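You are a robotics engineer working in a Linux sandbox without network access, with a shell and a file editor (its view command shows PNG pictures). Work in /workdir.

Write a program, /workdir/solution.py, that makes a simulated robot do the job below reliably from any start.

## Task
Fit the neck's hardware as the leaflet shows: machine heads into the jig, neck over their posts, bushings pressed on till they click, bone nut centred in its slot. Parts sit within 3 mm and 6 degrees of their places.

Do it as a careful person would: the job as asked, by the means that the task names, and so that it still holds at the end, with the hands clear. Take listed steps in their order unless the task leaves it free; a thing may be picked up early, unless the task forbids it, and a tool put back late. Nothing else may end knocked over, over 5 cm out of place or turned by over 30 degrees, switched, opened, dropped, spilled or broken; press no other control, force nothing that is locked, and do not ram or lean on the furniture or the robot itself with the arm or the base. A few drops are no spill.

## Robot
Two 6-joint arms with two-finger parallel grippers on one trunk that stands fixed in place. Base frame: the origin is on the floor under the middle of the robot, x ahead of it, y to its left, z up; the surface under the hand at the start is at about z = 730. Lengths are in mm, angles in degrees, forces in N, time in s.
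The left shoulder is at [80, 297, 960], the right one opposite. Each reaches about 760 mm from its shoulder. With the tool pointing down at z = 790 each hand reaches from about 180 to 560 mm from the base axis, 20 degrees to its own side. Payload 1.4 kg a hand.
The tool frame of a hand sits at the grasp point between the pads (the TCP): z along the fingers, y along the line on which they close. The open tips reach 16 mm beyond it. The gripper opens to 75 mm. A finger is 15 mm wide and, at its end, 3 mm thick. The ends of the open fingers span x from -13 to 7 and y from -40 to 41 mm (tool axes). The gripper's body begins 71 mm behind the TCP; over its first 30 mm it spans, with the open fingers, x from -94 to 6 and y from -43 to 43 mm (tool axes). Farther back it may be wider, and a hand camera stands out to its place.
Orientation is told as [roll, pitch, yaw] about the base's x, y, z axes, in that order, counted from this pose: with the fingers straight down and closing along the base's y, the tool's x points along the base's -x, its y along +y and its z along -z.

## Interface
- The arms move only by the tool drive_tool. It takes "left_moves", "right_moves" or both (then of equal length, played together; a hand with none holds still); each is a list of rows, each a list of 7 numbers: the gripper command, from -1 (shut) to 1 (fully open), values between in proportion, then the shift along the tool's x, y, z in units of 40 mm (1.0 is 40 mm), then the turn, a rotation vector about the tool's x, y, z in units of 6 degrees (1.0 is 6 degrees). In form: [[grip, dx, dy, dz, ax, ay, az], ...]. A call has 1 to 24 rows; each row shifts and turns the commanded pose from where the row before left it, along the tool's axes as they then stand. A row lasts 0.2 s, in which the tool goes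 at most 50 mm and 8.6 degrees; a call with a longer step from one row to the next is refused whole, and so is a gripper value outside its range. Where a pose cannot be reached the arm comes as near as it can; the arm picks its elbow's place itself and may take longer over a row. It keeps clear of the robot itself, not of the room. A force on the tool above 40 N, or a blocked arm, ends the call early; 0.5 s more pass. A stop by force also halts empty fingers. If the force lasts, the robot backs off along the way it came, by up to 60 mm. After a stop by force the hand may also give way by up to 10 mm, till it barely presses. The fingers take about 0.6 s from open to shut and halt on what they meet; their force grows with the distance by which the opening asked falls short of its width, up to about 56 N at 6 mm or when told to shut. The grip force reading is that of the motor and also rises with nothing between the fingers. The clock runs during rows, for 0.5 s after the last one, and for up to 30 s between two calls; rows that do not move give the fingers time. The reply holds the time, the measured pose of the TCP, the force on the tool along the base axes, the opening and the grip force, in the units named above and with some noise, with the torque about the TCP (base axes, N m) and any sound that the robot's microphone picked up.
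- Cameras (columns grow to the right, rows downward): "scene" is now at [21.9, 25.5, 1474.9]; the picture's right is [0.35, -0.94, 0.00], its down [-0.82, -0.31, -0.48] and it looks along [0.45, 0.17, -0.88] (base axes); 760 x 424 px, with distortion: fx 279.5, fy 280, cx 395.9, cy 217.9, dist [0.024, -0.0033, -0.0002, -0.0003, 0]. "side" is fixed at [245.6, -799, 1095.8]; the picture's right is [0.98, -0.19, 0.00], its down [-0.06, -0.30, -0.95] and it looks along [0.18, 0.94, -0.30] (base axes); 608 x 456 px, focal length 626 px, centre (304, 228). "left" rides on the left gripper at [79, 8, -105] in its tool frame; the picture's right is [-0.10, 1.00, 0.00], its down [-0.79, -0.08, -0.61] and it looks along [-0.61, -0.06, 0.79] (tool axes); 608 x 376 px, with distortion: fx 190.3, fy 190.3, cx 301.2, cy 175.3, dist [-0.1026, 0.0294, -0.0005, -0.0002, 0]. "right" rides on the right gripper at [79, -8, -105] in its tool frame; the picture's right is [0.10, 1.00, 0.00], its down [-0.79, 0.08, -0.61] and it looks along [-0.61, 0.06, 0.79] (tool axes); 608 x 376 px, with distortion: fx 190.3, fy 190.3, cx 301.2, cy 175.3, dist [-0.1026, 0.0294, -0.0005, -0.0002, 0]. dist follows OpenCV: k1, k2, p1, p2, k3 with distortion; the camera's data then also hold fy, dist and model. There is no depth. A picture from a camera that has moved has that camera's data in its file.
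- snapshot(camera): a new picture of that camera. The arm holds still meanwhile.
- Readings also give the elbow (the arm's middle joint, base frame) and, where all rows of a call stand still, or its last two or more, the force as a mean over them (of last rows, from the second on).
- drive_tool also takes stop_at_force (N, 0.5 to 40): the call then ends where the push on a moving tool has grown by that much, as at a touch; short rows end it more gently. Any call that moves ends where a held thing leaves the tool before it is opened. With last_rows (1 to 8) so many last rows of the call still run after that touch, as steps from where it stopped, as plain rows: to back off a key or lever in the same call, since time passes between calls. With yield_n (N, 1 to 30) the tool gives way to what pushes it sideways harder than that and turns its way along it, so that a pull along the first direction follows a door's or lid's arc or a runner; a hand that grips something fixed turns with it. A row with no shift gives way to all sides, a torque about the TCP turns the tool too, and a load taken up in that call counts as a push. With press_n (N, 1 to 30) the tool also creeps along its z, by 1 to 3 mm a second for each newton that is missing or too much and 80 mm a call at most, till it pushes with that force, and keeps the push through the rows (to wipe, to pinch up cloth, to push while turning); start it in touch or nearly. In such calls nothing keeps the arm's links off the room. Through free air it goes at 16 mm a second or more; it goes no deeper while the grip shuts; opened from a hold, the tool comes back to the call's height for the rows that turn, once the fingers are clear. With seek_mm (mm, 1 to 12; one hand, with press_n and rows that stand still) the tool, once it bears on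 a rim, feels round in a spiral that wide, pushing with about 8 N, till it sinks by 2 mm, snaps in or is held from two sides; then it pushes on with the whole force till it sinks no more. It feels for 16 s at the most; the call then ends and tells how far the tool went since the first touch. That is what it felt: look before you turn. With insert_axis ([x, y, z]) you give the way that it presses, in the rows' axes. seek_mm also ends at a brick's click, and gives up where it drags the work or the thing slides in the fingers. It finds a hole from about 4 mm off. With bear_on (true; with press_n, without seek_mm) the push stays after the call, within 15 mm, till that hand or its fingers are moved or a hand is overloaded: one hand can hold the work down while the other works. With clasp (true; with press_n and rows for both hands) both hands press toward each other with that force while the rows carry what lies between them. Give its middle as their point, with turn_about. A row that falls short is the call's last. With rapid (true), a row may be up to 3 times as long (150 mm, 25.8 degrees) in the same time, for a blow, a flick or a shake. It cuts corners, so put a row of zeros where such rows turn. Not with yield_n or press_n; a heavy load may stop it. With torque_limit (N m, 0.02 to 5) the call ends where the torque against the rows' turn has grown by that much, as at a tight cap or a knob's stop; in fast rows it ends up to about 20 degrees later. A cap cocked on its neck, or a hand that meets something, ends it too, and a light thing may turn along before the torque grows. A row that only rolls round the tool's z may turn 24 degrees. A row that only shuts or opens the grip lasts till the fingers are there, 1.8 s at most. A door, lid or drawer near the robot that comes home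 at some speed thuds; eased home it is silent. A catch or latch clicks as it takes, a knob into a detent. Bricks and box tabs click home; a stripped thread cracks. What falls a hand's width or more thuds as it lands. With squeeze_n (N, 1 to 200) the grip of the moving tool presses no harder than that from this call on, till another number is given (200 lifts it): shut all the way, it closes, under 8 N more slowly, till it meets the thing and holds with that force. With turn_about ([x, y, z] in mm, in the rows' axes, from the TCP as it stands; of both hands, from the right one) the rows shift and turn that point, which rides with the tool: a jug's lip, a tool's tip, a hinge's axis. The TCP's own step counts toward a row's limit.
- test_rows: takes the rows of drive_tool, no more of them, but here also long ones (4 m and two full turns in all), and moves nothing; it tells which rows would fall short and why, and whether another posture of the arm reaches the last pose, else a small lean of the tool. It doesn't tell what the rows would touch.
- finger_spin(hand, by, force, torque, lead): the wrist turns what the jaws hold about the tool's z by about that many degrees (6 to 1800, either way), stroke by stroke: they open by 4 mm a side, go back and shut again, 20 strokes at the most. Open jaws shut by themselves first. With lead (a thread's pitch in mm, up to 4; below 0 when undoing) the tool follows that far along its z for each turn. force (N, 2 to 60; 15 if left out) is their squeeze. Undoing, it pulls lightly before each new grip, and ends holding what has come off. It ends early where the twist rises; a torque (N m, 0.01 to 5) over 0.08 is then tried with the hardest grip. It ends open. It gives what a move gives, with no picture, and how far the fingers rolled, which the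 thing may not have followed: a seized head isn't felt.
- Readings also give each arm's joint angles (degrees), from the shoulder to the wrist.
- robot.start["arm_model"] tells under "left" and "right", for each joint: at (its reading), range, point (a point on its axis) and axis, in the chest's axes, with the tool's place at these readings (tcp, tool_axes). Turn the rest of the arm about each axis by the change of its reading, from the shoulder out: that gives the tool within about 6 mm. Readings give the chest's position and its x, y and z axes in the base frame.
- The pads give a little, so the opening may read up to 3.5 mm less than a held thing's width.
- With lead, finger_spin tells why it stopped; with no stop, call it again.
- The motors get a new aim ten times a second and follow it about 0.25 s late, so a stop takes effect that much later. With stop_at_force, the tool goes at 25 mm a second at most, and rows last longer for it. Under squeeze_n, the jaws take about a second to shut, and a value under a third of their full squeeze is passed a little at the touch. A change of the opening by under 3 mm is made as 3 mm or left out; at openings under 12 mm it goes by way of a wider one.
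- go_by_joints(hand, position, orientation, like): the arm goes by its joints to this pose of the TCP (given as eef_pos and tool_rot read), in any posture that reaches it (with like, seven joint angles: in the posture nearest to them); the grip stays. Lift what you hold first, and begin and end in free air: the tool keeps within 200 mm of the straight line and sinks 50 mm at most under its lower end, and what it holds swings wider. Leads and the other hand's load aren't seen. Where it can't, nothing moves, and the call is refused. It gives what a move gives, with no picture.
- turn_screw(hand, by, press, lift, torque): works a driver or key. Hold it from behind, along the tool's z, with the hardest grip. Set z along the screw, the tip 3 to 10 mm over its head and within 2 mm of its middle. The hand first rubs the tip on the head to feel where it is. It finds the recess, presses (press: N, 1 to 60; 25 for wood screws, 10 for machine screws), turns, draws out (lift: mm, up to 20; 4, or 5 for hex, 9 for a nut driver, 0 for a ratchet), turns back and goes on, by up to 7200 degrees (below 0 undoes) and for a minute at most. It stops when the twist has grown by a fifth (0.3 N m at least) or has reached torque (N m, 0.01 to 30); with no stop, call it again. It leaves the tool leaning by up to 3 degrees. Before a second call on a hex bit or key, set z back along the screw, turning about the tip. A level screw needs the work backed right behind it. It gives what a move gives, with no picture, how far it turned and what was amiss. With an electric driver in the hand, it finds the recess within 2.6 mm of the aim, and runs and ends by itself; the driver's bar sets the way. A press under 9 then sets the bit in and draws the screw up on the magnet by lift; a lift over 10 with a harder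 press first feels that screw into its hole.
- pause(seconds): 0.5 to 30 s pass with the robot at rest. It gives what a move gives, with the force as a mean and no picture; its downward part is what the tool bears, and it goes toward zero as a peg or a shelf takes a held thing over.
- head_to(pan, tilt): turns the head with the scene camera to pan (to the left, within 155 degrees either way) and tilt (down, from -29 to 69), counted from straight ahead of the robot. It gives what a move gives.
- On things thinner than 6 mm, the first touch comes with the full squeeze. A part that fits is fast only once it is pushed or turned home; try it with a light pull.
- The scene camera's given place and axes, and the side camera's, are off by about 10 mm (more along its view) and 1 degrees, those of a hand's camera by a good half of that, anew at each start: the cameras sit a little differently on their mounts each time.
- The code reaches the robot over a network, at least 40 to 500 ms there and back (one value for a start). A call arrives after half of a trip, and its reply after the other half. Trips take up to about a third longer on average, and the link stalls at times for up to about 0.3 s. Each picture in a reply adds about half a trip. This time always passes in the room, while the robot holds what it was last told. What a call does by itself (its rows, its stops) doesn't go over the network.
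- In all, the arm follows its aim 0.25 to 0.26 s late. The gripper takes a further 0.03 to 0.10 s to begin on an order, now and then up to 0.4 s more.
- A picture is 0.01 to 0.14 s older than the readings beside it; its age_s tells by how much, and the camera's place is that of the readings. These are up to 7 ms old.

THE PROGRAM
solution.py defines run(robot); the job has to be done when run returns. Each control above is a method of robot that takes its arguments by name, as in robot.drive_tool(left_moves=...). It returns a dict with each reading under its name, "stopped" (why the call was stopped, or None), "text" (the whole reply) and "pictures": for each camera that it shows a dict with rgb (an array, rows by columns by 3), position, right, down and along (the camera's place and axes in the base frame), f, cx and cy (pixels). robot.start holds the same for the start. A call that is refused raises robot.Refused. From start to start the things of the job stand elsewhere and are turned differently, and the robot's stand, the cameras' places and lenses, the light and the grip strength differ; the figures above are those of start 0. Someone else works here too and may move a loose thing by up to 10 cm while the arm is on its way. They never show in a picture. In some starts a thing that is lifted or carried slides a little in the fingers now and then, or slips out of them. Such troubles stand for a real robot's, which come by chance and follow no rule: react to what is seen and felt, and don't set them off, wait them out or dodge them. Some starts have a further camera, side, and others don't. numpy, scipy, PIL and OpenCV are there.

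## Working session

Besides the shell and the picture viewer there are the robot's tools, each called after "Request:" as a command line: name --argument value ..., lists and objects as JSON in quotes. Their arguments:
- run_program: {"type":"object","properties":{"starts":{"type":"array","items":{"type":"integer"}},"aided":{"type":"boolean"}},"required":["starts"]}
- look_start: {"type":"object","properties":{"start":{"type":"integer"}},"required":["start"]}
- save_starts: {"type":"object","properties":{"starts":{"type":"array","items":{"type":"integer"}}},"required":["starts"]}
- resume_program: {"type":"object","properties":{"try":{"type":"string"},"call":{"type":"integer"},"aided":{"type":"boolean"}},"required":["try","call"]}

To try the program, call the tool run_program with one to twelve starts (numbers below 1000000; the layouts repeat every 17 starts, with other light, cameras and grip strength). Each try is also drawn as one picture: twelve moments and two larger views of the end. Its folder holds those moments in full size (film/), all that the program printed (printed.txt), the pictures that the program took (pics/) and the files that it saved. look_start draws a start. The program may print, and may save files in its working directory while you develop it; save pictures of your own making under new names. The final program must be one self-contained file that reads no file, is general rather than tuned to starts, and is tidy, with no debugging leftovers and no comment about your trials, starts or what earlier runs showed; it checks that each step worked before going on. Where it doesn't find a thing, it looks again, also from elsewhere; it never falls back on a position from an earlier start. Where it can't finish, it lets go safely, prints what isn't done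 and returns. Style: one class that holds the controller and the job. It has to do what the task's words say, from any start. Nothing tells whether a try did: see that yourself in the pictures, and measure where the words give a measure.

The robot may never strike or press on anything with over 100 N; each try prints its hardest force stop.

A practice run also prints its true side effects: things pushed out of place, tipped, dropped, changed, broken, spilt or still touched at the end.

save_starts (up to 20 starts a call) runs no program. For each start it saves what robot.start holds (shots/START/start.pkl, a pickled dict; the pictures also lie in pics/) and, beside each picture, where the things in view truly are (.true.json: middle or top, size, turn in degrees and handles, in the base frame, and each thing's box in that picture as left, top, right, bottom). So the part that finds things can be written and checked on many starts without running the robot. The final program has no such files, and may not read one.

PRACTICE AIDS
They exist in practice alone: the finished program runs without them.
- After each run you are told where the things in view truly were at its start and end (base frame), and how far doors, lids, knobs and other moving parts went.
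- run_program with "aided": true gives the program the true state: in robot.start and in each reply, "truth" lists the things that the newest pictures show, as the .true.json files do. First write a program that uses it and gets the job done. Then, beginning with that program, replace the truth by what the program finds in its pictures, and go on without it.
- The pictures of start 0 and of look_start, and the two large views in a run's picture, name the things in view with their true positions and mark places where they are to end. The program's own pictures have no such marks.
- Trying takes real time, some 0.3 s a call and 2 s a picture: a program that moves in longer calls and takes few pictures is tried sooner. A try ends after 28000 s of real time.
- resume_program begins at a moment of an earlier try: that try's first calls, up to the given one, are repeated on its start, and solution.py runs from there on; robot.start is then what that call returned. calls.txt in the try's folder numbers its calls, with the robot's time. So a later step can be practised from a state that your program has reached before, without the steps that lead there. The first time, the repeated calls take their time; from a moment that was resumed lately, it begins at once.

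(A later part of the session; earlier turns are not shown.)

```bash
cd /workdir && cat dev/dbg.py && cat dev/y2.py dev/y3.py && cat dev/off.py && cat mk.py && ls runs | tail -30
```

```text
import pickle,time,os,traceback
np.set_printoptions(suppress=True,linewidth=220,precision=2)
LOG=open('log.txt','w')
def P(*a): print(*a,file=LOG,flush=True)
def six(v): return np.r_[v[:3],v[3:]/DEG].round(2)
def desc(t): return f"[{t[0,3]:.1f} {t[1,3]:.1f} {t[2,3]:.1f} y{yaw_of(t):.1f} l{lean_of(t):.1f}]"
def tdesc(t): return f"[{t[0,3]:.1f} {t[1,3]:.1f} {t[2,3]:.1f} y{wrap(yaw_of(t)+180):.0f} t{np.arcsin(t[2,0]*-1)/DEG:.0f}]"
CONST={k:globals()[k] for k in('HEAD','BUSHING','NUT','NECK','TREBLE','BASS')}
CONST.update(BF=BUSHING.forms[0],NF=NUT.forms[0],KF=NECK.forms[0],JF=jig_shape(),OF=board_shape())
class Pk(pickle.Pickler):
    def persistent_id(s,o):
        if isinstance(o,SimpleNamespace):
            for k,v in CONST.items():
                if v is o: return k
class Up(pickle.Unpickler):
    def persistent_load(s,k): return CONST[k]
def save(o,f): Pk(open(f,'wb')).dump(o)
def load(f): return Up(open(f,'rb')).load()
def nm(n): return n.name[:4].replace('mach','treb' if n.form is TREBLE else 'bass')+str(n.number)
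class Counted:
    def __init__(s,robot,job): s._r,s._j=robot,job;s.start=robot.start;s.Refused=robot.Refused
    def __getattr__(s,k):
        def f(**a):
            s._j.calls+=1;t=time.time();r=getattr(s._r,k)(**a);s._j.spent[k]=s._j.spent.get(k,0)+np.array([1,time.time()-t])
            if r.get('truth') and k=='snapshot': s._j.truth=r['truth']
            return r
        return f
class Dev(Job):
    def __init__(s,robot):
        s.n=0;s.truth=robot.start.get('truth');s.calls=0;s.spent={};s.setup(robot);super().__init__(s.robot);s.jig.form=CONST['JF'];s.board.form=CONST['OF']
    def setup(s,robot): s.t0=time.process_time();os.makedirs('im',exist_ok=True);s.cur=None;s.robot=Counted(robot,s)
    def snap(s): return dict({k:v for k,v in vars(s).items() if k not in('robot','cur','t0','trouble')},reply=dict(s.reply,pictures=None,truth=None))
    def flush(s):
        if s.cur is not None: cv2.imwrite(f'im/{s.cur.n:03d}.jpg',s.cur.draw[...,::-1],[1,88])
    def view(s,camera,lens=None):
        s.flush();v=super().view(camera,lens);v.n=s.n;s.n+=1;v.draw=cv2.resize(v.lens['rgb'],None,fx=2,fy=2,interpolation=cv2.INTER_CUBIC);s.cur=v
        P(f'VIEW {v.n} {camera.name} t={s.reply["time_s"]} call={s.calls} cpu={time.process_time()-s.t0:.0f}',tdesc(s.place(camera.parent)))
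        save(dict(lens=v.lens,cam=camera.number,state=s.snap()),f'im/{v.n:03d}.pkl')
        return v
    def match(s,view,nodes,*a,**k):
        r=super().match(view,nodes,*a,**k)
        if r.lesson is not None:
            s.last=r.pixels,r.hits
            P('    match',*[nm(n) for n in nodes],r.share.round(2),r.length.round(0),'surp %.1f'%r.surprise,six(r.lesson[2][:6]))
        else: P('    match',*[nm(n) for n in nodes],'unseen')
        s.lessons=getattr(view,'lessons',[])+[r];view.lessons=s.lessons
        return r
    def learn(s,*a):
        for r in getattr(s.cur,'lessons',[]):
            if r.lesson is not None and r.lesson[0] is a[0]:
                for u,h in zip(r.pixels,r.hits): cv2.circle(s.cur.draw,(int((u[0]*2+.5)*8),int((u[1]*2+.5)*8)),7,(255,0,0) if h>.5 else (0,0,255),-1,cv2.LINE_AA,3)
        s.lessons=None;super().learn(*a)
    def snap(s): return dict({k:v for k,v in vars(s).items() if k not in('robot','cur','t0','trouble','lessons','last')},reply=dict(s.reply,pictures=None,truth=None))
    def take(s,reply):
        super().take(reply)
        x=[l for l in reply['text'].split('\n') if l and not l.startswith(('left_','right_','time_s','chest','head pan','left joints','right joints','stops so far'))]
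        if x or reply['stopped']: P('   !!',reply['stopped'],x)
    def versus(s,p):
        if not s.truth: return ''
        key={'machine head':'machine','bushing':'bushing','nut':'nut','neck':'neck','jig':'jig'}[p.name]
        mid={'machine':[16,2 if p.form is TREBLE else -2,18.5],'bushing':[0,0,5],'nut':[0,0,5],'neck':[0,240.2,12.5],'jig':[0,249.2,19]}[key]
        c=carry(s.place(p),mid);b=[t for t in s.truth if 'board' in t['name']]
        if b: s.bc=b[0]['centre'][:2]
        if hasattr(s,'bc'): c=carry(flat(*s.bc,739)@invert(s.place(s.board)),c)
        T=sorted([t for t in s.truth if key in t['name']],key=lambda t:np.linalg.norm(t['centre']-c))
        return f"err {(c-T[0]['centre']).round(1)} true {T[0]['name'][:4]} {T[0]['centre']} y{T[0]['yaw']} l{T[0]['tilt']}" if T else 'not shown'
    def track(s,view,*things,**k):
        r=super().track(view,*things,**k)
        if len(things)==1 and things[0] is not s.board: P('     ',nm(things[0]),r[0],desc(s.between(s.board,things[0])[0]),s.versus(things[0]))
        elif s.neck.parent in s.hands or s.watcher: P('      neck',desc(s.between(s.jig,s.neck)[0]),s.versus(s.neck))
        return r
    def choose(s,view,part,*a,**k):
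        r=super().choose(view,part,*a,**k);P('   choose',nm(part),r,desc(part.local),s.versus(part) if r else '');return r
    def follow(s,hand,path,*a,**k):
        super().follow(hand,path,*a,**k);P('    moved',len(path),'short',((path[-1]-hand.q)/DEG).round(2),gap(s.true_tool(hand,path[-1])[0],s.place(hand))[:3].round(1),'F',s.reply[hand.name+'_contact_force'])
    def command(s,hand,path,rapid=False):
        q=hand.q;r=super().command(hand,path,rapid)
        if len(path)==3: print(*((path[0]-path[1])/DEG).round(2)[3:],*((hand.q-q)/DEG).round(2)[3:],*(q/DEG).round()[3:],hand.name,file=open('kicks.txt','a'))
        return r
    def trim(s,hand,goal,point,tol):
        c=s.calls;r=super().trim(hand,goal,point,tol);ch=s.steer(hand,goal,point)*[0,0,0,1,1,1]
        P(f'    trim {r:.1f} ->',(s.point_jacobian(hand,point)[:2]@ch).round(2),'yaw %.2f'%(ch[5]/DEG),s.calls-c,'kicks',(hand.kick[:,3:]/DEG).ravel().round(1));return r
    def plan(s,part,base,seat,*a,**k):
        t=time.process_time();r=super().plan(part,base,seat,*a,**k)
        P('PLAN',nm(part),desc(s.place(part)),r[0].name,'from',tdesc(s.place(part)@r[1]),'to',nm(r[2]),tdesc(s.place(r[2])@r[3]@r[1]),'cpu %.1f'%(time.process_time()-t));return r
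    def mark(s,tag):
        P(f'MARK {tag} call={s.calls} t={s.reply["time_s"]}');save(dict(state=s.snap()),f'im/c{s.calls}.pkl')
    def carry_on(s,part,base,seat,*a,**k):
        s.mark('carry');r=super().carry_on(part,base,seat,*a,**k);P('CARRIED',nm(part),r);return r
    def logged(s,f):
        try: return f()
        except RuntimeError as e:
            P('TROUBLE',e,'call',s.calls,'view',s.n-1);s.mark('trouble');s.troubles=getattr(s,'troubles',0)+1
            if s.troubles>=globals().get('MAXTROUBLE',99): raise KeyError('too much trouble: %s'%e)
            raise
    def persist(s,step): super().persist(lambda:s.logged(step))
    def find_lost(s): s.logged(super().find_lost)
    def empty_hands(s): s.logged(super().empty_hands)
    def draw_jig_near(s):
        s.mark('draw');r=super().draw_jig_near();P('DRAWN',r,desc(s.jig.local),s.versus(s.jig));return r
    def set_down(s,hand,part): P('SETDOWN',nm(part));super().set_down(hand,part)
    def survey(s):
        super().survey()
        for p in s.things[1:]: P('FOUND',nm(p),desc(p.local),s.versus(p))
    def search(s,parts,near=None):
        s.searches=getattr(s,'searches',0)+1
        if s.searches>globals().get('MAXSEARCH',3): raise KeyError('too many searches')
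        P('SEARCH',near);super().search(parts,near)
    def press(s,b):
        s.mark('press');r=super().press(b);P('PRESSED',nm(b),s.versus(b));return r
    def push(s,hand,point,force):
        a=s.place(hand);super().push(hand,point,force);P('   push',force,(hand.q/DEG).round(),tdesc(a),'moved',six(gap(s.place(hand)@pose(point),a@pose(point))),'clicks',s.clicks)
    def release(s,hand,part,base):
        P('   release',nm(part),'on',nm(base),desc(s.between(base,part)[0]),'w',s.opening(hand));super().release(hand,part,base)
    def set_fingers(s,hand,o):
        super().set_fingers(hand,o);P('    fingers',o,'->',s.opening(hand))
    def attach(s,node,parent):
        super().attach(node,parent)
        if parent is not None and parent.errors is not None: P('   in hand',nm(node),carry(node.local,carry(node.kind.grips[0,0],node.kind.pad))-node.kind.pad)
def run(robot):
    if 'RESUME' in globals():
        j=Dev.__new__(Dev);vars(j).update(load('/workdir/runs/'+RESUME)['state']);j.setup(robot);j.spent={}
    else: j=Dev(robot)
    try: script(j)
    except (KeyError,RuntimeError) as e: P('GAVE UP',traceback.format_exc()[-900:]);print('gave up',e)
    except Exception: P('CRASH',traceback.format_exc());print(traceback.format_exc()[-300:])
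    j.flush();j.mark('end');P('cpu',time.process_time()-j.t0,j.spent)
MAXSEARCH=6
MAXTROUBLE=6
def script(j):
    j.work();j.finish();P('FINISHED')
RESUME='022_start9/im/c216.pkl'
MAXTROUBLE=1
def script(j):
    j.troubles=0
    for b in j.bushings: j.suppose(b,j.board,flat(*b.local[:2,3],8),spread((1.5,1.5,.1),(.5,.5,0)))
    j.suppose(j.nut,j.board,flat(*j.nut.local[:2,3],8,yaw_of(j.nut.local)),spread((1.5,1.5,.1),(.5,.5,2)))
    j.work()
import sys,pickle,json,glob,os
os.makedirs('/tmp/off',exist_ok=True)
src=''.join(open(f).read() for f in sorted(glob.glob('/workdir/src/*.py')))+'\n'+open('/workdir/dev/dbg.py').read()
os.chdir('/tmp/off');exec(src)
class Fake:
    class Refused(Exception): pass
    def __init__(s,start): s.start=start
def from_start(k):
    st=pickle.load(open(f'/workdir/shots/{k}/start.pkl','rb'));j=Dev(Fake(st));j.truth=json.load(open(f'/workdir/shots/{k}/pics/000_scene.true.json'))['things'];return j
def from_view(f):
    d=load('/workdir/runs/'+f);j=Dev.__new__(Dev);vars(j).update(d['state']);j.setup(Fake({}))
    if 'lens' not in d: return j,None
    v=j.view(j.nodes[d['cam']],d['lens']);return j,v
import sys,glob
s=''.join(open(f).read() for f in sorted(glob.glob('src/*.py')))
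if len(sys.argv)>1: s+='\n\n'+open('dev/dbg.py').read()+'\n'+open(sys.argv[1]).read()
open('solution.py','w').write(s)
open('core.py','w').write(''.join(open(f).read() for f in sorted(glob.glob('src/*.py'))))
017_start8
018_start0
018_start16
018_start8
019_start5
020_start5
020_start9
021_start5
021_start9
022_start9
023_start9
024_start9
025_start0
025_start1
025_start13
025_start3
025_start7
025_start8
026_start19
026_start21
026_start22
026_start23
026_start25
026_start26
026_start27
026_start28
026_start29
026_start31
026_start32
026_start33
```

```bash
cd /workdir && for s in 19 25 29; do echo == $s; grep -nE "MARK|PLAN|TROUBLE|CARRIED|SETDOWN|SEARCH|release|push|PRESSED|GAVE UP|CRASH" runs/026_start$s/log.txt | awk '/PLAN bush/{f=1} f' | cut -c1-190 | head -48; done
```

```text
== 19
509:PLAN bush19 [495.9 115.7 747.7 y-0.9 l0.0] right from [492.1 111.9 766.3 y44 t35] to bass10 [584.6 -78.7 792.2 y27 t35] cpu 1.7
566:   release bush19 on bass10 [7.8 3.8 29.9 y-15.3 l1.4] w 13.4
569:CARRIED bush19 True
570:MARK press call=309 t=590.5
579:   push 25 [25. 60. 57. 31. 88. -4.] [587.3 -76.5 799.3 y30 t30] moved [-2.05 -0.26 -2.07 -0.14  0.44 -0.03] clicks 0
586:   push 28 [25. 59. 59. 29. 88. -4.] [585.2 -77.7 797.4 y30 t30] moved [-1.22  0.87  0.04  0.08 -0.36  0.1 ] clicks 0
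594:   push 31 [25. 60. 58. 30. 88. -4.] [586.4 -77.6 797.4 y30 t30] moved [-0.75 -0.22 -0.78 -0.    0.03  0.01] clicks 0
602:   push 34 [25. 61. 57. 31. 88. -4.] [586.1 -77.0 796.9 y30 t29] moved [-0.16 -0.32 -0.28  0.06 -0.14 -0.03] clicks 0
610:   push 34 [25. 60. 57. 31. 88. -4.] [585.3 -76.8 797.1 y30 t29] moved [ 0.18 -1.25 -0.39  0.1  -0.18 -0.02] clicks 0
612:TROUBLE a bushing does not click call 344 view 83
613:MARK trouble call=344 t=656.2
614:MARK press call=344 t=656.2
623:   push 25 [25. 61. 57. 31. 88. -4.] [587.2 -77.2 797.5 y30 t30] moved [ 0.61 -1.44 -0.32  0.09 -0.05 -0.14] clicks 0
631:   push 28 [25. 60. 57. 31. 88. -4.] [586.1 -77.8 797.3 y30 t30] moved [-0.26  0.37 -0.35 -0.04  0.06  0.04] clicks 0
639:   push 31 [25. 60. 58. 29. 88. -4.] [586.5 -77.2 797.1 y30 t30] moved [-0.36  0.17 -0.24  0.06 -0.2   0.03] clicks 0
647:   push 34 [25. 61. 56. 31. 89. -4.] [587.0 -77.0 797.2 y30 t30] moved [-0.15 -0.3  -0.43  0.01  0.2  -0.01] clicks 0
655:   push 34 [25. 60. 58. 30. 88. -4.] [587.1 -77.2 797.4 y30 t30] moved [-1.18  0.83 -0.78  0.09 -0.21  0.12] clicks 0
657:TROUBLE a bushing does not click call 392 view 89
658:MARK trouble call=392 t=736.3
659:MARK press call=392 t=736.3
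668:   push 25 [25. 60. 57. 31. 88. -4.] [587.3 -77.4 798.0 y30 t30] moved [-1.89 -0.65 -0.59 -0.13  0.33  0.  ] clicks 0
676:   push 28 [25. 60. 58. 30. 88. -4.] [585.8 -77.1 797.5 y30 t30] moved [-0.61 -0.06 -0.8   0.16 -0.33  0.01] clicks 0
684:   push 31 [25. 60. 58. 30. 88. -4.] [585.9 -77.3 797.2 y30 t30] moved [-0.02 -0.57 -0.86 -0.03 -0.08  0.04] clicks 0
692:   push 34 [25. 59. 60. 29. 88. -4.] [586.6 -76.7 798.0 y30 t30] moved [-0.64 -0.56 -0.96  0.13 -0.26 -0.03] clicks 0
700:   push 34 [25. 60. 58. 30. 88. -4.] [586.5 -76.9 798.8 y30 t30] moved [-2.96 -0.9  -1.96 -0.14  0.35  0.03] clicks 0
702:TROUBLE a bushing does not click call 431 view 95
703:MARK trouble call=431 t=805.3
704:MARK press call=431 t=805.3
713:   push 25 [25. 60. 58. 30. 88. -4.] [585.9 -78.2 797.6 y30 t30] moved [-0.09 -1.22 -0.08  0.1  -0.05 -0.09] clicks 0
721:   push 28 [25. 60. 57. 31. 88. -4.] [585.9 -77.9 797.2 y30 t30] moved [-0.48  0.74 -0.35 -0.04  0.09  0.09] clicks 0
729:   push 31 [25. 60. 58. 30. 88. -4.] [586.2 -77.7 797.5 y30 t30] moved [-0.85  0.7  -0.73  0.1  -0.26  0.09] clicks 0
737:   push 34 [25. 60. 58. 30. 88. -4.] [586.3 -76.8 797.9 y30 t30] moved [-2.39 -1.12 -1.45 -0.12  0.3  -0.01] clicks 0
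745:   push 34 [25. 60. 59. 29. 89. -4.] [586.1 -77.8 797.7 y30 t30] moved [-1.1   0.04 -0.87  0.09  0.01  0.06] clicks 0
747:TROUBLE a bushing does not click call 469 view 101
748:MARK trouble call=469 t=873.7
749:MARK press call=469 t=873.7
758:   push 25 [25. 61. 57. 31. 88. -4.] [586.5 -76.6 797.6 y30 t30] moved [ 0.16  0.07 -0.1   0.07 -0.16 -0.  ] clicks 0
766:   push 28 [25. 60. 58. 30. 88. -4.] [586.1 -76.9 797.6 y30 t30] moved [-0.59 -0.01 -0.94 -0.03  0.09  0.02] clicks 0
774:   push 31 [25. 60. 57. 30. 88. -4.] [586.9 -77.6 797.2 y30 t30] moved [-0.05  0.36 -0.32  0.01 -0.02  0.03] clicks 0
782:   push 34 [25. 60. 58. 30. 88. -4.] [585.9 -77.6 797.0 y30 t30] moved [-0.4   0.75  0.07  0.14 -0.26  0.07] clicks 0
790:   push 34 [25. 60. 58. 29. 89. -4.] [591.3 -75.6 802.1 y30 t31] moved [-4.66 -1.55 -5.25 -0.34  0.81  0.04] clicks 0
792:TROUBLE a bushing does not click call 507 view 107
793:MARK trouble call=507 t=941.2
794:MARK press call=507 t=941.2
803:   push 25 [25. 60. 57. 31. 88. -4.] [586.8 -77.3 798.5 y30 t30] moved [-0.18 -1.13 -1.03 -0.06  0.15 -0.1 ] clicks 0
811:   push 28 [25. 60. 58. 30. 88. -4.] [587.0 -77.1 797.9 y30 t30] moved [-1.65 -0.27 -0.81 -0.15  0.36  0.03] clicks 0
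819:   push 31 [25. 59. 60. 29. 89. -4.] [586.5 -77.4 798.0 y30 t30] moved [-1.27 -0.16 -1.42  0.06 -0.07 -0.05] clicks 0
827:   push 34 [25. 60. 58. 30. 89. -4.] [586.7 -77.7 797.3 y30 t30] moved [-0.21 -0.17 -0.43  0.08 -0.25 -0.11] clicks 0
== 25
608:PLAN bush18 [537.7 234.2 747.1 y0.2 l0.0] left from [531.4 234.2 765.2 y0 t40] to bass9 [611.1 47.6 791.1 y-18 t40] cpu 1.6
680:   release bush18 on bass9 [7.8 -2.9 30.6 y-15.2 l1.9] w 13.4
683:CARRIED bush18 True
684:MARK press call=392 t=814.5
693:   push 25 [22. 62. 59. 20. 82. -5.] [612.7 47.6 797.3 y-30 t40] moved [-0.88  1.93  1.13 -0.05  0.09  0.1 ] clicks 0
701:   push 28 [23. 63. 57. 22. 82. -5.] [612.7 48.4 796.2 y-30 t40] moved [-1.78 -0.38 -0.89  0.52  1.14 -0.11] clicks 0
709:   push 31 [22. 62. 59. 21. 82. -5.] [613.8 47.8 800.1 y-30 t40] moved [-7.39  2.3  -4.98  0.53  1.28 -0.08] clicks 0
718:   push 34 [22. 61. 61. 18. 82. -5.] [613.1 49.1 796.5 y-30 t41] moved [-5.14  0.97 -1.29  0.22  0.44 -0.01] clicks 0
726:   push 34 [22. 61. 60. 20. 82. -5.] [614.3 49.1 800.7 y-30 t40] moved [-8.76  3.23 -5.47  0.67  1.52 -0.07] clicks 0
728:TROUBLE a bushing does not click call 430 view 94
729:MARK trouble call=430 t=884.6
730:MARK press call=430 t=884.6
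739:   push 25 [22. 62. 60. 19. 82. -5.] [613.0 49.3 797.7 y-30 t40] moved [-2.72  0.88 -2.    0.12  0.28 -0.04] clicks 0
747:   push 28 [22. 63. 58. 21. 81. -5.] [613.2 48.6 799.1 y-30 t40] moved [-2.77  0.14 -3.74  0.41  0.95 -0.1 ] clicks 0
755:   push 31 [22. 61. 62. 16. 81. -5.] [611.7 50.2 795.4 y-30 t40] moved [-0.91 -0.82 -0.08 -0.24 -0.96 -0.16] clicks 0
763:   push 34 [22. 61. 62. 18. 81. -5.] [612.5 48.3 798.8 y-29 t40] moved [-6.08  1.73 -3.66  0.24  0.22 -0.04] clicks 0
771:   push 34 [22. 61. 61. 19. 81. -5.] [612.2 47.1 797.3 y-29 t41] moved [-5.16  3.37 -1.9   0.41  0.64  0.05] clicks 0
773:TROUBLE a bushing does not click call 477 view 100
774:MARK trouble call=477 t=965.6
775:MARK press call=477 t=965.6
784:   push 25 [22. 62. 58. 20. 81. -5.] [613.6 47.8 798.8 y-30 t40] moved [ 1.15 -0.77  5.54 -0.18 -0.43 -0.02] clicks 0
792:   push 28 [23. 61. 60. 19. 82. -5.] [610.4 48.5 795.8 y-30 t40] moved [-0.56  0.11 -0.45 -0.09 -0.16 -0.01] clicks 0
801:   push 31 [22. 62. 60. 19. 82. -5.] [612.1 48.3 796.5 y-30 t41] moved [-2.25 -0.22 -1.26  0.14  0.55 -0.14] clicks 0
810:   push 34 [22. 62. 60. 19. 82. -5.] [611.8 48.6 797.7 y-30 t40] moved [-2.11  0.4  -2.41  0.06  0.16 -0.04] clicks 0
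818:   push 34 [22. 62. 60. 19. 82. -5.] [611.5 49.3 795.3 y-30 t40] moved [-0.99 -0.5  -0.07  0.04 -0.09 -0.05] clicks 0
820:TROUBLE a bushing does not click call 525 view 106
821:MARK trouble call=525 t=1048.9
822:MARK press call=525 t=1048.9
831:   push 25 [22. 62. 58. 19. 82. -5.] [613.6 48.9 797.8 y-30 t40] moved [ 4.2  -0.86  4.86 -0.26 -0.78  0.01] clicks 0
839:   push 28 [22. 62. 60. 20. 82. -5.] [610.6 49.5 796.5 y-30 t40] moved [-1.68  0.44 -1.05  0.2   0.19 -0.08] clicks 0
847:   push 31 [22. 62. 60. 19. 82. -5.] [612.3 49.8 797.0 y-30 t40] moved [-1.48  0.21 -1.64  0.01 -0.04 -0.05] clicks 0
855:   push 34 [22. 62. 60. 20. 82. -5.] [612.1 48.5 796.3 y-30 t40] moved [-3.18  2.16 -1.22  0.34  0.45  0.03] clicks 0
863:   push 34 [22. 63. 57. 22. 81. -5.] [611.3 48.8 795.9 y-30 t40] moved [-0.49 -0.14 -0.35  0.37  0.7   0.01] clicks 0
865:TROUBLE a bushing does not click call 573 view 112
866:MARK trouble call=573 t=1132.6
867:MARK press call=573 t=1132.6
876:   push 25 [22. 63. 55. 23. 82. -5.] [611.6 47.8 795.7 y-30 t39] moved [ 1.75 -0.72  4.53 -0.05 -0.11 -0.  ] clicks 0
884:   push 28 [22. 62. 60. 18. 82. -5.] [611.0 47.4 795.5 y-30 t40] moved [ 0.55  0.98 -0.2  -0.24 -0.55  0.1 ] clicks 0
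892:   push 31 [23. 61. 61. 18. 82. -5.] [611.3 47.7 797.0 y-30 t40] moved [-2.09  1.49 -1.65 -0.02 -0.08  0.05] clicks 0
900:   push 34 [22. 62. 60. 19. 81. -5.] [612.1 48.2 795.6 y-30 t40] moved [-3.16  0.74 -0.18  0.11  0.22 -0.05] clicks 0
908:   push 34 [23. 61. 62. 17. 82. -5.] [612.1 48.6 795.6 y-30 t41] moved [-4.09  0.52 -0.53  0.13  0.17 -0.08] clicks 0
910:TROUBLE a bushing does not click call 614 view 118
911:MARK trouble call=614 t=1209.7
912:GAVE UP  in script
928:    if s.troubles>=globals().get('MAXTROUBLE',99): raise KeyError('too much trouble: %s'%e)
932:MARK end call=614 t=1209.7
== 29
592:PLAN bush17 [379.6 236.4 747.2 y0.8 l0.0] left from [377.2 237.0 766.9 y-14 t20] to bass11 [497.5 14.0 793.0 y-28 t20] cpu 0.3
625:TROUBLE a bushing is not in the fingers as it should be call 366 view 84
626:MARK trouble call=366 t=705.8
627:SETDOWN bush17
636:   release bush17 on boar5 [0.5 -194.8 -0.5 y-15.0 l0.2] w 13.4
639:MARK carry call=373 t=723.3
640:PLAN bush17 [382.7 59.7 739.2 y-14.2 l0.0] left from [380.5 60.9 758.8 y-29 t20] to bass11 [497.8 13.9 792.9 y-28 t20] cpu 0.7
684:   release bush17 on bass11 [0.7 -0.1 22.9 y-14.5 l0.4] w 12.8
687:CARRIED bush17 True
688:MARK press call=395 t=763.3
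700:   push 25 [35. 55. 63. 34. 92.  0.] [500.5 12.8 802.0 y-30 t21] moved [-0.43 -0.62 -0.61 -0.12 -0.33 -0.08] clicks 1
702:PRESSED bush17 err [ 0.4  0.6 -0.8] true bras [511.0, 6.0, 779.0] y82.0 l0
703:MARK carry call=403 t=779.0
704:PLAN bush19 [337.6 235.1 747.1 y0.8 l0.0] left from [336.1 235.5 766.9 y-14 t15] to bass9 [498.1 50.6 793.0 y-29 t15] cpu 0.4
742:   release bush19 on bass9 [-0.7 0.5 23.2 y-15.0 l0.4] w 13.4
745:CARRIED bush19 True
746:MARK press call=424 t=823.6
757:   push 25 [31. 56. 62. 40. 91. -3.] [499.9 48.1 802.1 y-30 t16] moved [ 0.31  0.11 -0.86 -0.05 -0.09  0.02] clicks 2
759:PRESSED bush19 err [-0.2 -0.7 -0.9] true bras [511.0, 44.0, 779.0] y97.0 l0
760:MARK carry call=435 t=843.4
761:PLAN bush15 [378.8 276.6 747.1 y0.9 l0.0] left from [375.4 276.6 766.4 y1 t25] to bass12 [497.7 -21.7 792.5 y-43 t25] cpu 0.3
809:   release bush15 on bass12 [-1.4 1.3 18.6 y-44.7 l0.5] w 13.4
812:CARRIED bush15 True
813:MARK press call=469 t=906.1
823:   push 25 [30. 56. 64. 38. 88.  3.] [504.1 -22.5 799.2 y30 t21] moved [-0.96 -0.27 -1.52 -0.07  0.08  0.03] clicks 2
831:   push 28 [30. 55. 65. 37. 87.  3.] [501.2 -24.0 798.0 y30 t20] moved [-0.11 -0.89 -0.44  0.03 -0.04 -0.07] clicks 2
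840:   push 31 [30. 55. 65. 38. 87.  3.] [500.1 -25.3 798.5 y30 t20] moved [-2.27  0.44 -1.3  -0.31  0.35  0.16] clicks 2
848:   push 34 [30. 55. 65. 38. 87.  3.] [501.9 -24.3 798.8 y30 t20] moved [-1.67 -0.03 -1.42 -0.14  0.24  0.1 ] clicks 2
857:   push 34 [30. 55. 65. 38. 87.  3.] [501.4 -24.7 798.9 y30 t20] moved [-1.94 -0.07 -1.82 -0.14  0.24  0.1 ] clicks 2
859:TROUBLE a bushing does not click call 510 view 112
860:MARK trouble call=510 t=989.8
861:MARK press call=510 t=989.8
871:   push 25 [30. 56. 64. 39. 87.  3.] [502.4 -24.3 799.4 y30 t20] moved [-2.22 -1.52 -1.45 -0.25  0.54 -0.01] clicks 2
878:   push 28 [30. 56. 64. 39. 86.  3.] [500.1 -24.9 797.7 y30 t20] moved [ 0.29 -0.09 -0.02  0.03 -0.06 -0.02] clicks 2
886:   push 31 [30. 55. 65. 38. 86.  3.] [501.9 -23.8 798.9 y30 t21] moved [-1.49  0.16 -1.22 -0.12  0.2   0.1 ] clicks 2
895:   push 34 [30. 55. 66. 37. 86.  3.] [501.3 -24.1 798.8 y30 t21] moved [-2.39 -0.27 -1.51 -0.28  0.3   0.11] clicks 2
903:   push 34 [30. 55. 65. 38. 86.  3.] [500.8 -24.5 797.6 y30 t20] moved [-0.88  0.76 -0.41  0.18 -0.13  0.11] clicks 2
905:TROUBLE a bushing does not click call 554 view 118
906:MARK trouble call=554 t=1072.7
907:MARK press call=554 t=1072.7
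916:   push 25 [30. 55. 66. 37. 87.  3.] [502.2 -24.0 798.9 y30 t20] moved [-2.29 -1.18 -1.34 -0.05 -0.06  0.02] clicks 2
924:   push 28 [30. 55. 65. 38. 87.  3.] [500.0 -24.4 797.4 y30 t20] moved [ 0.3  -0.44 -0.02 -0.05  0.03 -0.06] clicks 2
931:   push 31 [30. 55. 65. 38. 87.  3.] [502.2 -24.4 799.1 y30 t21] moved [-1.52 -1.29 -1.38 -0.24  0.23 -0.04] clicks 2
939:   push 34 [30. 55. 65. 39. 87.  3.] [502.2 -23.8 799.6 y30 t21] moved [-2.84 -0.83 -2.58 -0.46  0.58  0.08] clicks 2
947:   push 34 [30. 55. 65. 38. 87.  3.] [501.1 -23.9 799.5 y30 t20] moved [-2.95 -0.1  -2.37 -0.26  0.26  0.15] clicks 2
949:TROUBLE a bushing does not click call 599 view 124
950:MARK trouble call=599 t=1158.4
951:MARK press call=599 t=1158.4
```

```bash
cd /workdir && sed -n 505,572p runs/026_start19/log.txt | cut -c1-200; echo; sed -n 640,684p runs/026_start25/log.txt | cut -c1-200
```

```text
    match boar5 jig6 neck7 [1.   0.91 0.83] [422. 550. 592.] surp 3.0 [-0.03 -0.03 -0.05 -0.    0.   -0.  ]
      neck [-0.5 0.2 26.5 y-0.1 l0.2] err [-0.4 -0.1  0.2] true mapl [577.0, 146.0, 777.0] y-92.0 l0
CARRIED neck7 True
MARK carry call=266 t=506.4
PLAN bush19 [495.9 115.7 747.7 y-0.9 l0.0] right from [492.1 111.9 766.3 y44 t35] to bass10 [584.6 -78.7 792.2 y27 t35] cpu 1.7
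    moved 20 short [ 0.06  0.13  0.24 -0.21 -0.22  0.27] [ 0.1 -1.2 -1.7] F [0.1, -0.1, -0.2]
    moved 14 short [ 0.15 -0.34  1.03 -0.42  0.27  0.24] [-2.2 -0.8 -2. ] F [0.4, 0.1, 0.2]
VIEW 71 right t=521.7 call=271 cpu=74 [494.7 112.6 822.9 y44 t35]
    match boar5 jig6 neck7 [0.99 0.95 0.93] [273. 526. 552.] surp 1.9 [-0.7   1.    0.62  0.14  0.29 -0.11]
    match bush19 [0.85] [46.] surp 0.3 [ 0.14  0.07  0.02  0.    0.04 -0.  ]
      bush19 True [-0.3 -18.2 8.0 y-0.0 l0.0] err [-0.3 -0.2  0. ] true bras [494.0, 132.0, 752.0] y90.0 l0
    moved 5 short [ 0.06  0.32 -0.32  0.29  0.04  0.04] [-0.8  0.  -2. ] F [-0.7, 0.2, -0.3]
VIEW 72 right t=524.8 call=273 cpu=75 [496.4 116.1 786.5 y44 t37]
    match boar5 jig6 neck7 [0.76 0.92 0.97] [237. 890. 411.] surp 1.5 [-1.08 -0.52 -0.02  0.04 -0.09 -0.02]
    match bush19 [0.8] [54.] surp 0.9 [ 0.02  0.74  0.08 -0.06  0.06 -0.02]
      bush19 True [-0.2 -18.1 8.0 y-0.0 l0.0] err [-0.2 -0.1  0. ] true bras [494.0, 132.0, 752.0] y90.0 l0
    trim 1.3 -> [-0.43 -0.02] yaw 0.22 2 kicks [1.1 1.7 1.2 1.9 1.8 1.2]
    moved 6 short [ 0.04 -0.2   0.26  0.05  0.09  0.01] [-0.7 -0.5  0.4] F [-1.7, -2.0, -0.7]
   in hand bush19 [ 0.83  0.24 -0.82]
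    fingers 0 -> 13.4
    moved 5 short [-0.01 -0.15  0.31 -0.23 -0.02 -0.02] [-0.1 -0.2  0. ] F [1.0, 1.3, 0.2]
VIEW 73 right t=535.2 call=279 cpu=75 [493.0 113.0 786.4 y44 t35]
    match boar5 jig6 neck7 [0.78 0.84 0.94] [242. 760. 429.] surp 1.1 [ 0.26 -0.68  0.46 -0.01 -0.   -0.12]
    match bush19 [0.85] [39.] surp 0.3 [ 0.17  0.11  0.11 -0.12 -0.01  0.05]
      bush19 True [-0.4 -17.1 28.2 y0.0 l0.4] err [-0.4  0.9  0.2] true bras [494.0, 132.0, 772.0] y90.0 l0
    moved 16 short [-0.03 -0.01 -0.32  0.11  0.15  0.12] [ 1.4 -0.1  1.8] F [-3.6, -1.5, -1.3]
VIEW 74 right t=542.3 call=282 cpu=75 [584.4 -77.9 834.7 y27 t35]
    match boar5 jig6 neck7 [0.93 0.9  0.88] [363. 409. 952.] surp 0.9 [ 0.37 -0.2  -0.34 -0.02 -0.02 -0.07]
    match bass10 [0.86] [18.] surp 0.5 [ 0.24  0.21  0.04 -0.03 -0.08  0.46]
      bass10 True [96.4 -208.4 14.9 y-1.4 l0.1] err [0.3 0.2 0.4] true bass [606.0, -61.0, 772.0] y-93.0 l0
    match bush19 [0.93] [43.] surp 0.4 [ 0.09  0.03 -0.12 -0.4   0.27  0.04]
      bush19 True [95.4 -207.7 77.1 y-16.7 l0.4] err [-0.6  0.3  0.1] true bras [590.0, -58.0, 821.0] y73.0 l0
    moved 5 short [-0.12 -0.27  0.66 -0.71 -0.05 -0.11] [ 0.4 -1.1 -0. ] F [2.1, 1.2, 0.2]
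VIEW 75 right t=547.0 call=285 cpu=76 [586.4 -76.5 816.8 y28 t36]
    match boar5 jig6 neck7 [0.92 0.96 0.9 ] [236. 403. 924.] surp 1.0 [-0.16 -0.21 -0.68 -0.09  0.01  0.01]
    match bass10 unseen
      bass10 False [96.4 -208.4 14.9 y-1.4 l0.1] err [0.4 0.2 0.4] true bass [606.0, -61.0, 772.0] y-93.0 l0
    match bush19 [0.93] [43.] surp 0.3 [ 0.08  0.07 -0.03 -0.19  0.2   0.02]
      bush19 True [97.9 -206.4 59.4 y-16.4 l0.3] err [-0.2 -0.4  0.4] true bras [592.0, -56.0, 803.0] y74.0 l1
    trim 1.0 -> [-0.    0.28] yaw -0.07 3 kicks [1.1 1.6 1.3 1.9 1.4 1.2]
    moved 10 short [ 0.11  1.88  0.94 -2.23  0.31  0.02] [ -1.6  -0.7 -19.7] F [-5.2, -0.6, 5.5]
    moved 4 short [-0.11  0.37 -0.72  0.55 -0.01 -0.01] [ 1.1 -0.7 -0.2] F [-0.5, 0.2, 0.2]
    moved 3 short [-0.16  0.15 -0.24  0.17 -0.06  0.09] [ 0.7 -1.2 -0.4] F [-0.9, -1.2, 0.6]
VIEW 76 right t=559.5 call=292 cpu=77 [585.9 -76.5 817.0 y28 t37]
    match boar5 jig6 neck7 [0.93 0.92 0.91] [249. 402. 918.] surp 1.5 [-0.46  0.36 -0.22  0.01  0.09  0.  ]
    match bass10 unseen
      bass10 False [96.5 -208.4 14.9 y-1.4 l0.1] err [-0.6  0.2  0.4] true bass [607.0, -61.0, 772.0] y-92.0 l0
    match bush19 [0.96] [43.] surp 0.3 [ 0.08  0.04 -0.08 -0.41  0.3   0.03]
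      bush19 True [97.9 -206.7 59.6 y-16.2 l0.6] err [-0.1  0.3  0.6] true bras [592.0, -57.0, 803.0] y74.0 l2
    trim 0.9 -> [-0.11  0.23] yaw -0.01 2 kicks [1.1 1.6 1.3 1.9 1.3 1.2]
    moved 11 short [ 0.12  1.89  0.96 -2.25  0.33  0.01] [ -1.8  -0.7 -19.8] F [-3.2, -0.8, 5.3]
    moved 4 short [-0.1   0.31 -0.49  0.25 -0.01 -0.01] [ 1.2 -0.6 -0.6] F [-1.2, -1.0, 0.1]
    moved 3 short [-0.11  0.08  0.01 -0.26 -0.25 -0.3 ] [ 0.9 -0.3 -0.3] F [-0.1, -0.7, -0.7]
VIEW 77 right t=571.2 call=298 cpu=77 [586.9 -76.7 817.0 y27 t37]
    match boar5 jig6 neck7 [0.92 0.91 0.92] [241. 397. 932.] surp 1.0 [ 0.17 -0.05  0.3   0.05  0.   -0.04]
    match bass10 unseen
      bass10 False [96.6 -208.5 14.9 y-1.4 l0.1] err [-0.5 -0.9  0.5] true bass [607.0, -60.0, 772.0] y-92.0 l0
    match bush19 [1.] [43.] surp 0.3 [ 0.08  0.05 -0.08 -0.45  0.32  0.02]
      bush19 True [98.7 -206.3 59.0 y-16.6 l0.3] err [-0.3 -0.3  0. ] true bras [593.0, -56.0, 803.0] y73.0 l2
    trim 1.1 -> [-1.16  0.18] yaw -0.21 8 kicks [1.5 1.6 1.4 1.4 1.2 1.2]
    moved 10 short [-0.05  1.12  0.72 -0.11 -0.    0.02] [ -5.9  -3.2 -14.8] F [-0.7, -1.5, 5.0]
   release bush19 on bass10 [7.8 3.8 29.9 y-15.3 l1.4] w 13.4
    fingers 28 -> 27.5
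    moved 6 short [-0.02  0.02 -0.04  0.25 -0.02 -0.02] [-0.7 -0.5 -0.5] F [0.6, -0.1, 0.5]
CARRIED bush19 True
MARK press call=309 t=590.5
    moved 6 short [-0.11  0.13  0.23 -0.26 -0.11 -0.16] [ 0.1 -1.  -2.2] F [-3.4, -1.9, -0.4]
VIEW 78 right t=595.0 call=313 cpu=78 [587.2 -76.5 838.6 y30 t30]

VIEW 84 left t=768.7 call=370 cpu=93 [532.2 233.5 784.5 y-0 t40]
    match boar5 jig6 neck7 [0.89 0.83 0.86] [ 151. 1160.  466.] surp 1.2 [ 0.24 -0.77  0.42  0.03 -0.06 -0.13]
    match bush18 [0.68] [33.] surp 0.2 [-0.03 -0.   -0.01 -0.08 -0.2  -0.  ]
      bush18 True [-0.4 -18.5 26.1 y-0.1 l0.3] err [-0.4 -0.5  0.1] true bras [544.0, 232.0, 770.0] y90.0 l0
    moved 16 short [-0.07 -0.11  0.51 -0.11 -0.23 -0.19] [-1.4  0.9 -2. ] F [2.2, -0.6, 0.2]
VIEW 85 left t=776.2 call=373 cpu=93 [613.1 45.7 837.2 y-18 t40]
    match boar5 jig6 neck7 [1.   0.73 0.84] [ 337.  265. 1152.] surp 1.2 [-0.17  0.65 -0.04  0.03  0.04  0.06]
    match bass9 unseen
      bass9 False [78.3 -207.5 14.9 y-3.3 l0.0] err [ 0.1 -0.4  0.5] true bass [638.0, 40.0, 772.0] y-93.0 l0
    match bush18 [0.94] [37.] surp 0.2 [-0.09 -0.03 -0.06 -0.03  0.01  0.03]
      bush18 True [79.7 -209.7 79.4 y-18.2 l0.4] err [-0.3 -0.7  0.4] true bras [624.0, 41.0, 823.0] y72.0 l0
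    moved 5 short [-0.15 -0.33  0.55 -0.49  0.07 -0.03] [0.8 1.7 1. ] F [-1.3, 0.1, -0.3]
VIEW 86 left t=780.9 call=376 cpu=94 [612.7 45.1 816.3 y-18 t40]
    match boar5 jig6 neck7 [1.   0.75 0.82] [ 190.  383. 1026.] surp 1.0 [-0.12 -0.02  0.15 -0.01 -0.08  0.05]
    match bass9 unseen
      bass9 False [78.3 -207.5 14.9 y-3.3 l0.0] err [ 0.1 -0.4  0.5] true bass [638.0, 40.0, 772.0] y-93.0 l0
    match bush18 [0.97] [37.] surp 0.2 [-0.05 -0.02 -0.01 -0.01  0.04  0.02]
      bush18 True [79.4 -209.8 57.9 y-18.5 l0.4] err [ 0.4 -0.8 -0.1] true bras [623.0, 41.0, 802.0] y72.0 l0
    trim 1.5 -> [0.01 0.1 ] yaw -0.25 5 kicks [1.3 1.  1.2 1.2 1.7 1.2]
    moved 10 short [-0.01  1.76  0.93 -1.91 -0.01  0.02] [ -2.2   1.1 -20.1] F [-2.5, 1.4, 5.6]
    moved 4 short [-0.05 -0.4   0.69 -0.53 -0.   -0.02] [0.  0.6 0.9] F [2.5, -1.9, -0.2]
    moved 3 short [-0.07 -0.    0.22 -0.17 -0.29 -0.04] [-0.4  0.1 -1.1] F [1.7, -0.9, -0.4]
VIEW 87 left t=796.5 call=385 cpu=95 [613.6 46.4 818.2 y-18 t40]
    match boar5 jig6 neck7 [1.   0.76 0.83] [ 161.  394. 1033.] surp 1.3 [ 0.08  0.64 -0.04 -0.08  0.03  0.04]
    match bass9 unseen
      bass9 False [78.3 -207.5 14.9 y-3.3 l0.0] err [0.2 0.6 0.5] true bass [638.0, 39.0, 772.0] y-94.0 l0
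    match bush18 [0.98] [37.] surp 0.2 [-0.08 -0.04 -0.03 -0.06  0.18  0.04]
      bush18 True [80.1 -209.1 59.9 y-18.2 l0.6] err [ 0.1 -0.1 -0.1] true bras [624.0, 41.0, 804.0] y72.0 l1
    trim 0.5 -> [0.11 0.65] yaw -0.28 0 kicks [1.3 1.  1.2 1.2 1.7 1.2]
    moved 10 short [-0.15  1.94  0.47 -1.41 -0.3   0.01] [ -2.    1.8 -20.3] F [-1.1, 1.2, 7.9]
    moved 4 short [-0.07  0.05 -0.75  0.34  0.01 -0.01] [ 2.2 -0.2  3.5] F [0.5, 0.5, -0.3]
    moved 2 short [-0.03  0.17  0.02  0.05  0.17  0.18] [-0.3  0.9 -1.9] F [1.8, -0.5, -0.4]
VIEW 88 left t=805.5 call=389 cpu=95 [615.1 45.2 819.0 y-18 t41]
    match boar5 jig6 neck7 [1.   0.67 0.83] [ 163.  383. 1055.] surp 1.4 [-0.28 -0.59 -0.02  0.04  0.   -0.03]
    match bass9 unseen
      bass9 False [78.3 -207.7 14.9 y-3.3 l0.0] err [0.2 0.4 0.5] true bass [638.0, 39.0, 772.0] y-94.0 l0
    match bush18 [0.93] [37.] surp 0.1 [-0.05 -0.01  0.02  0.02  0.07  0.03]
      bush18 True [82.3 -209.1 61.2 y-18.5 l0.9] err [ 0.3 -1.   0.2] true bras [626.0, 42.0, 805.0] y72.0 l1
    trim 0.4 -> [-0.32 -0.17] yaw 0.27 0 kicks [1.3 1.  1.2 1.2 1.7 1.2]
    moved 11 short [-0.05  1.37 -0.09  0.93 -0.1   0.01] [ -6.1   3.2 -15.7] F [-1.6, 0.9, 2.5]
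   release bush18 on bass9 [7.8 -2.9 30.6 y-15.2 l1.9] w 13.4
    fingers 28 -> 27.5
    moved 6 short [ 0.05 -0.13 -0.16  0.4   0.1  -0.01] [-0.5 -0.1  1.6] F [0.1, -0.1, -1.1]
CARRIED bush18 True
MARK press call=392 t=814.5
```

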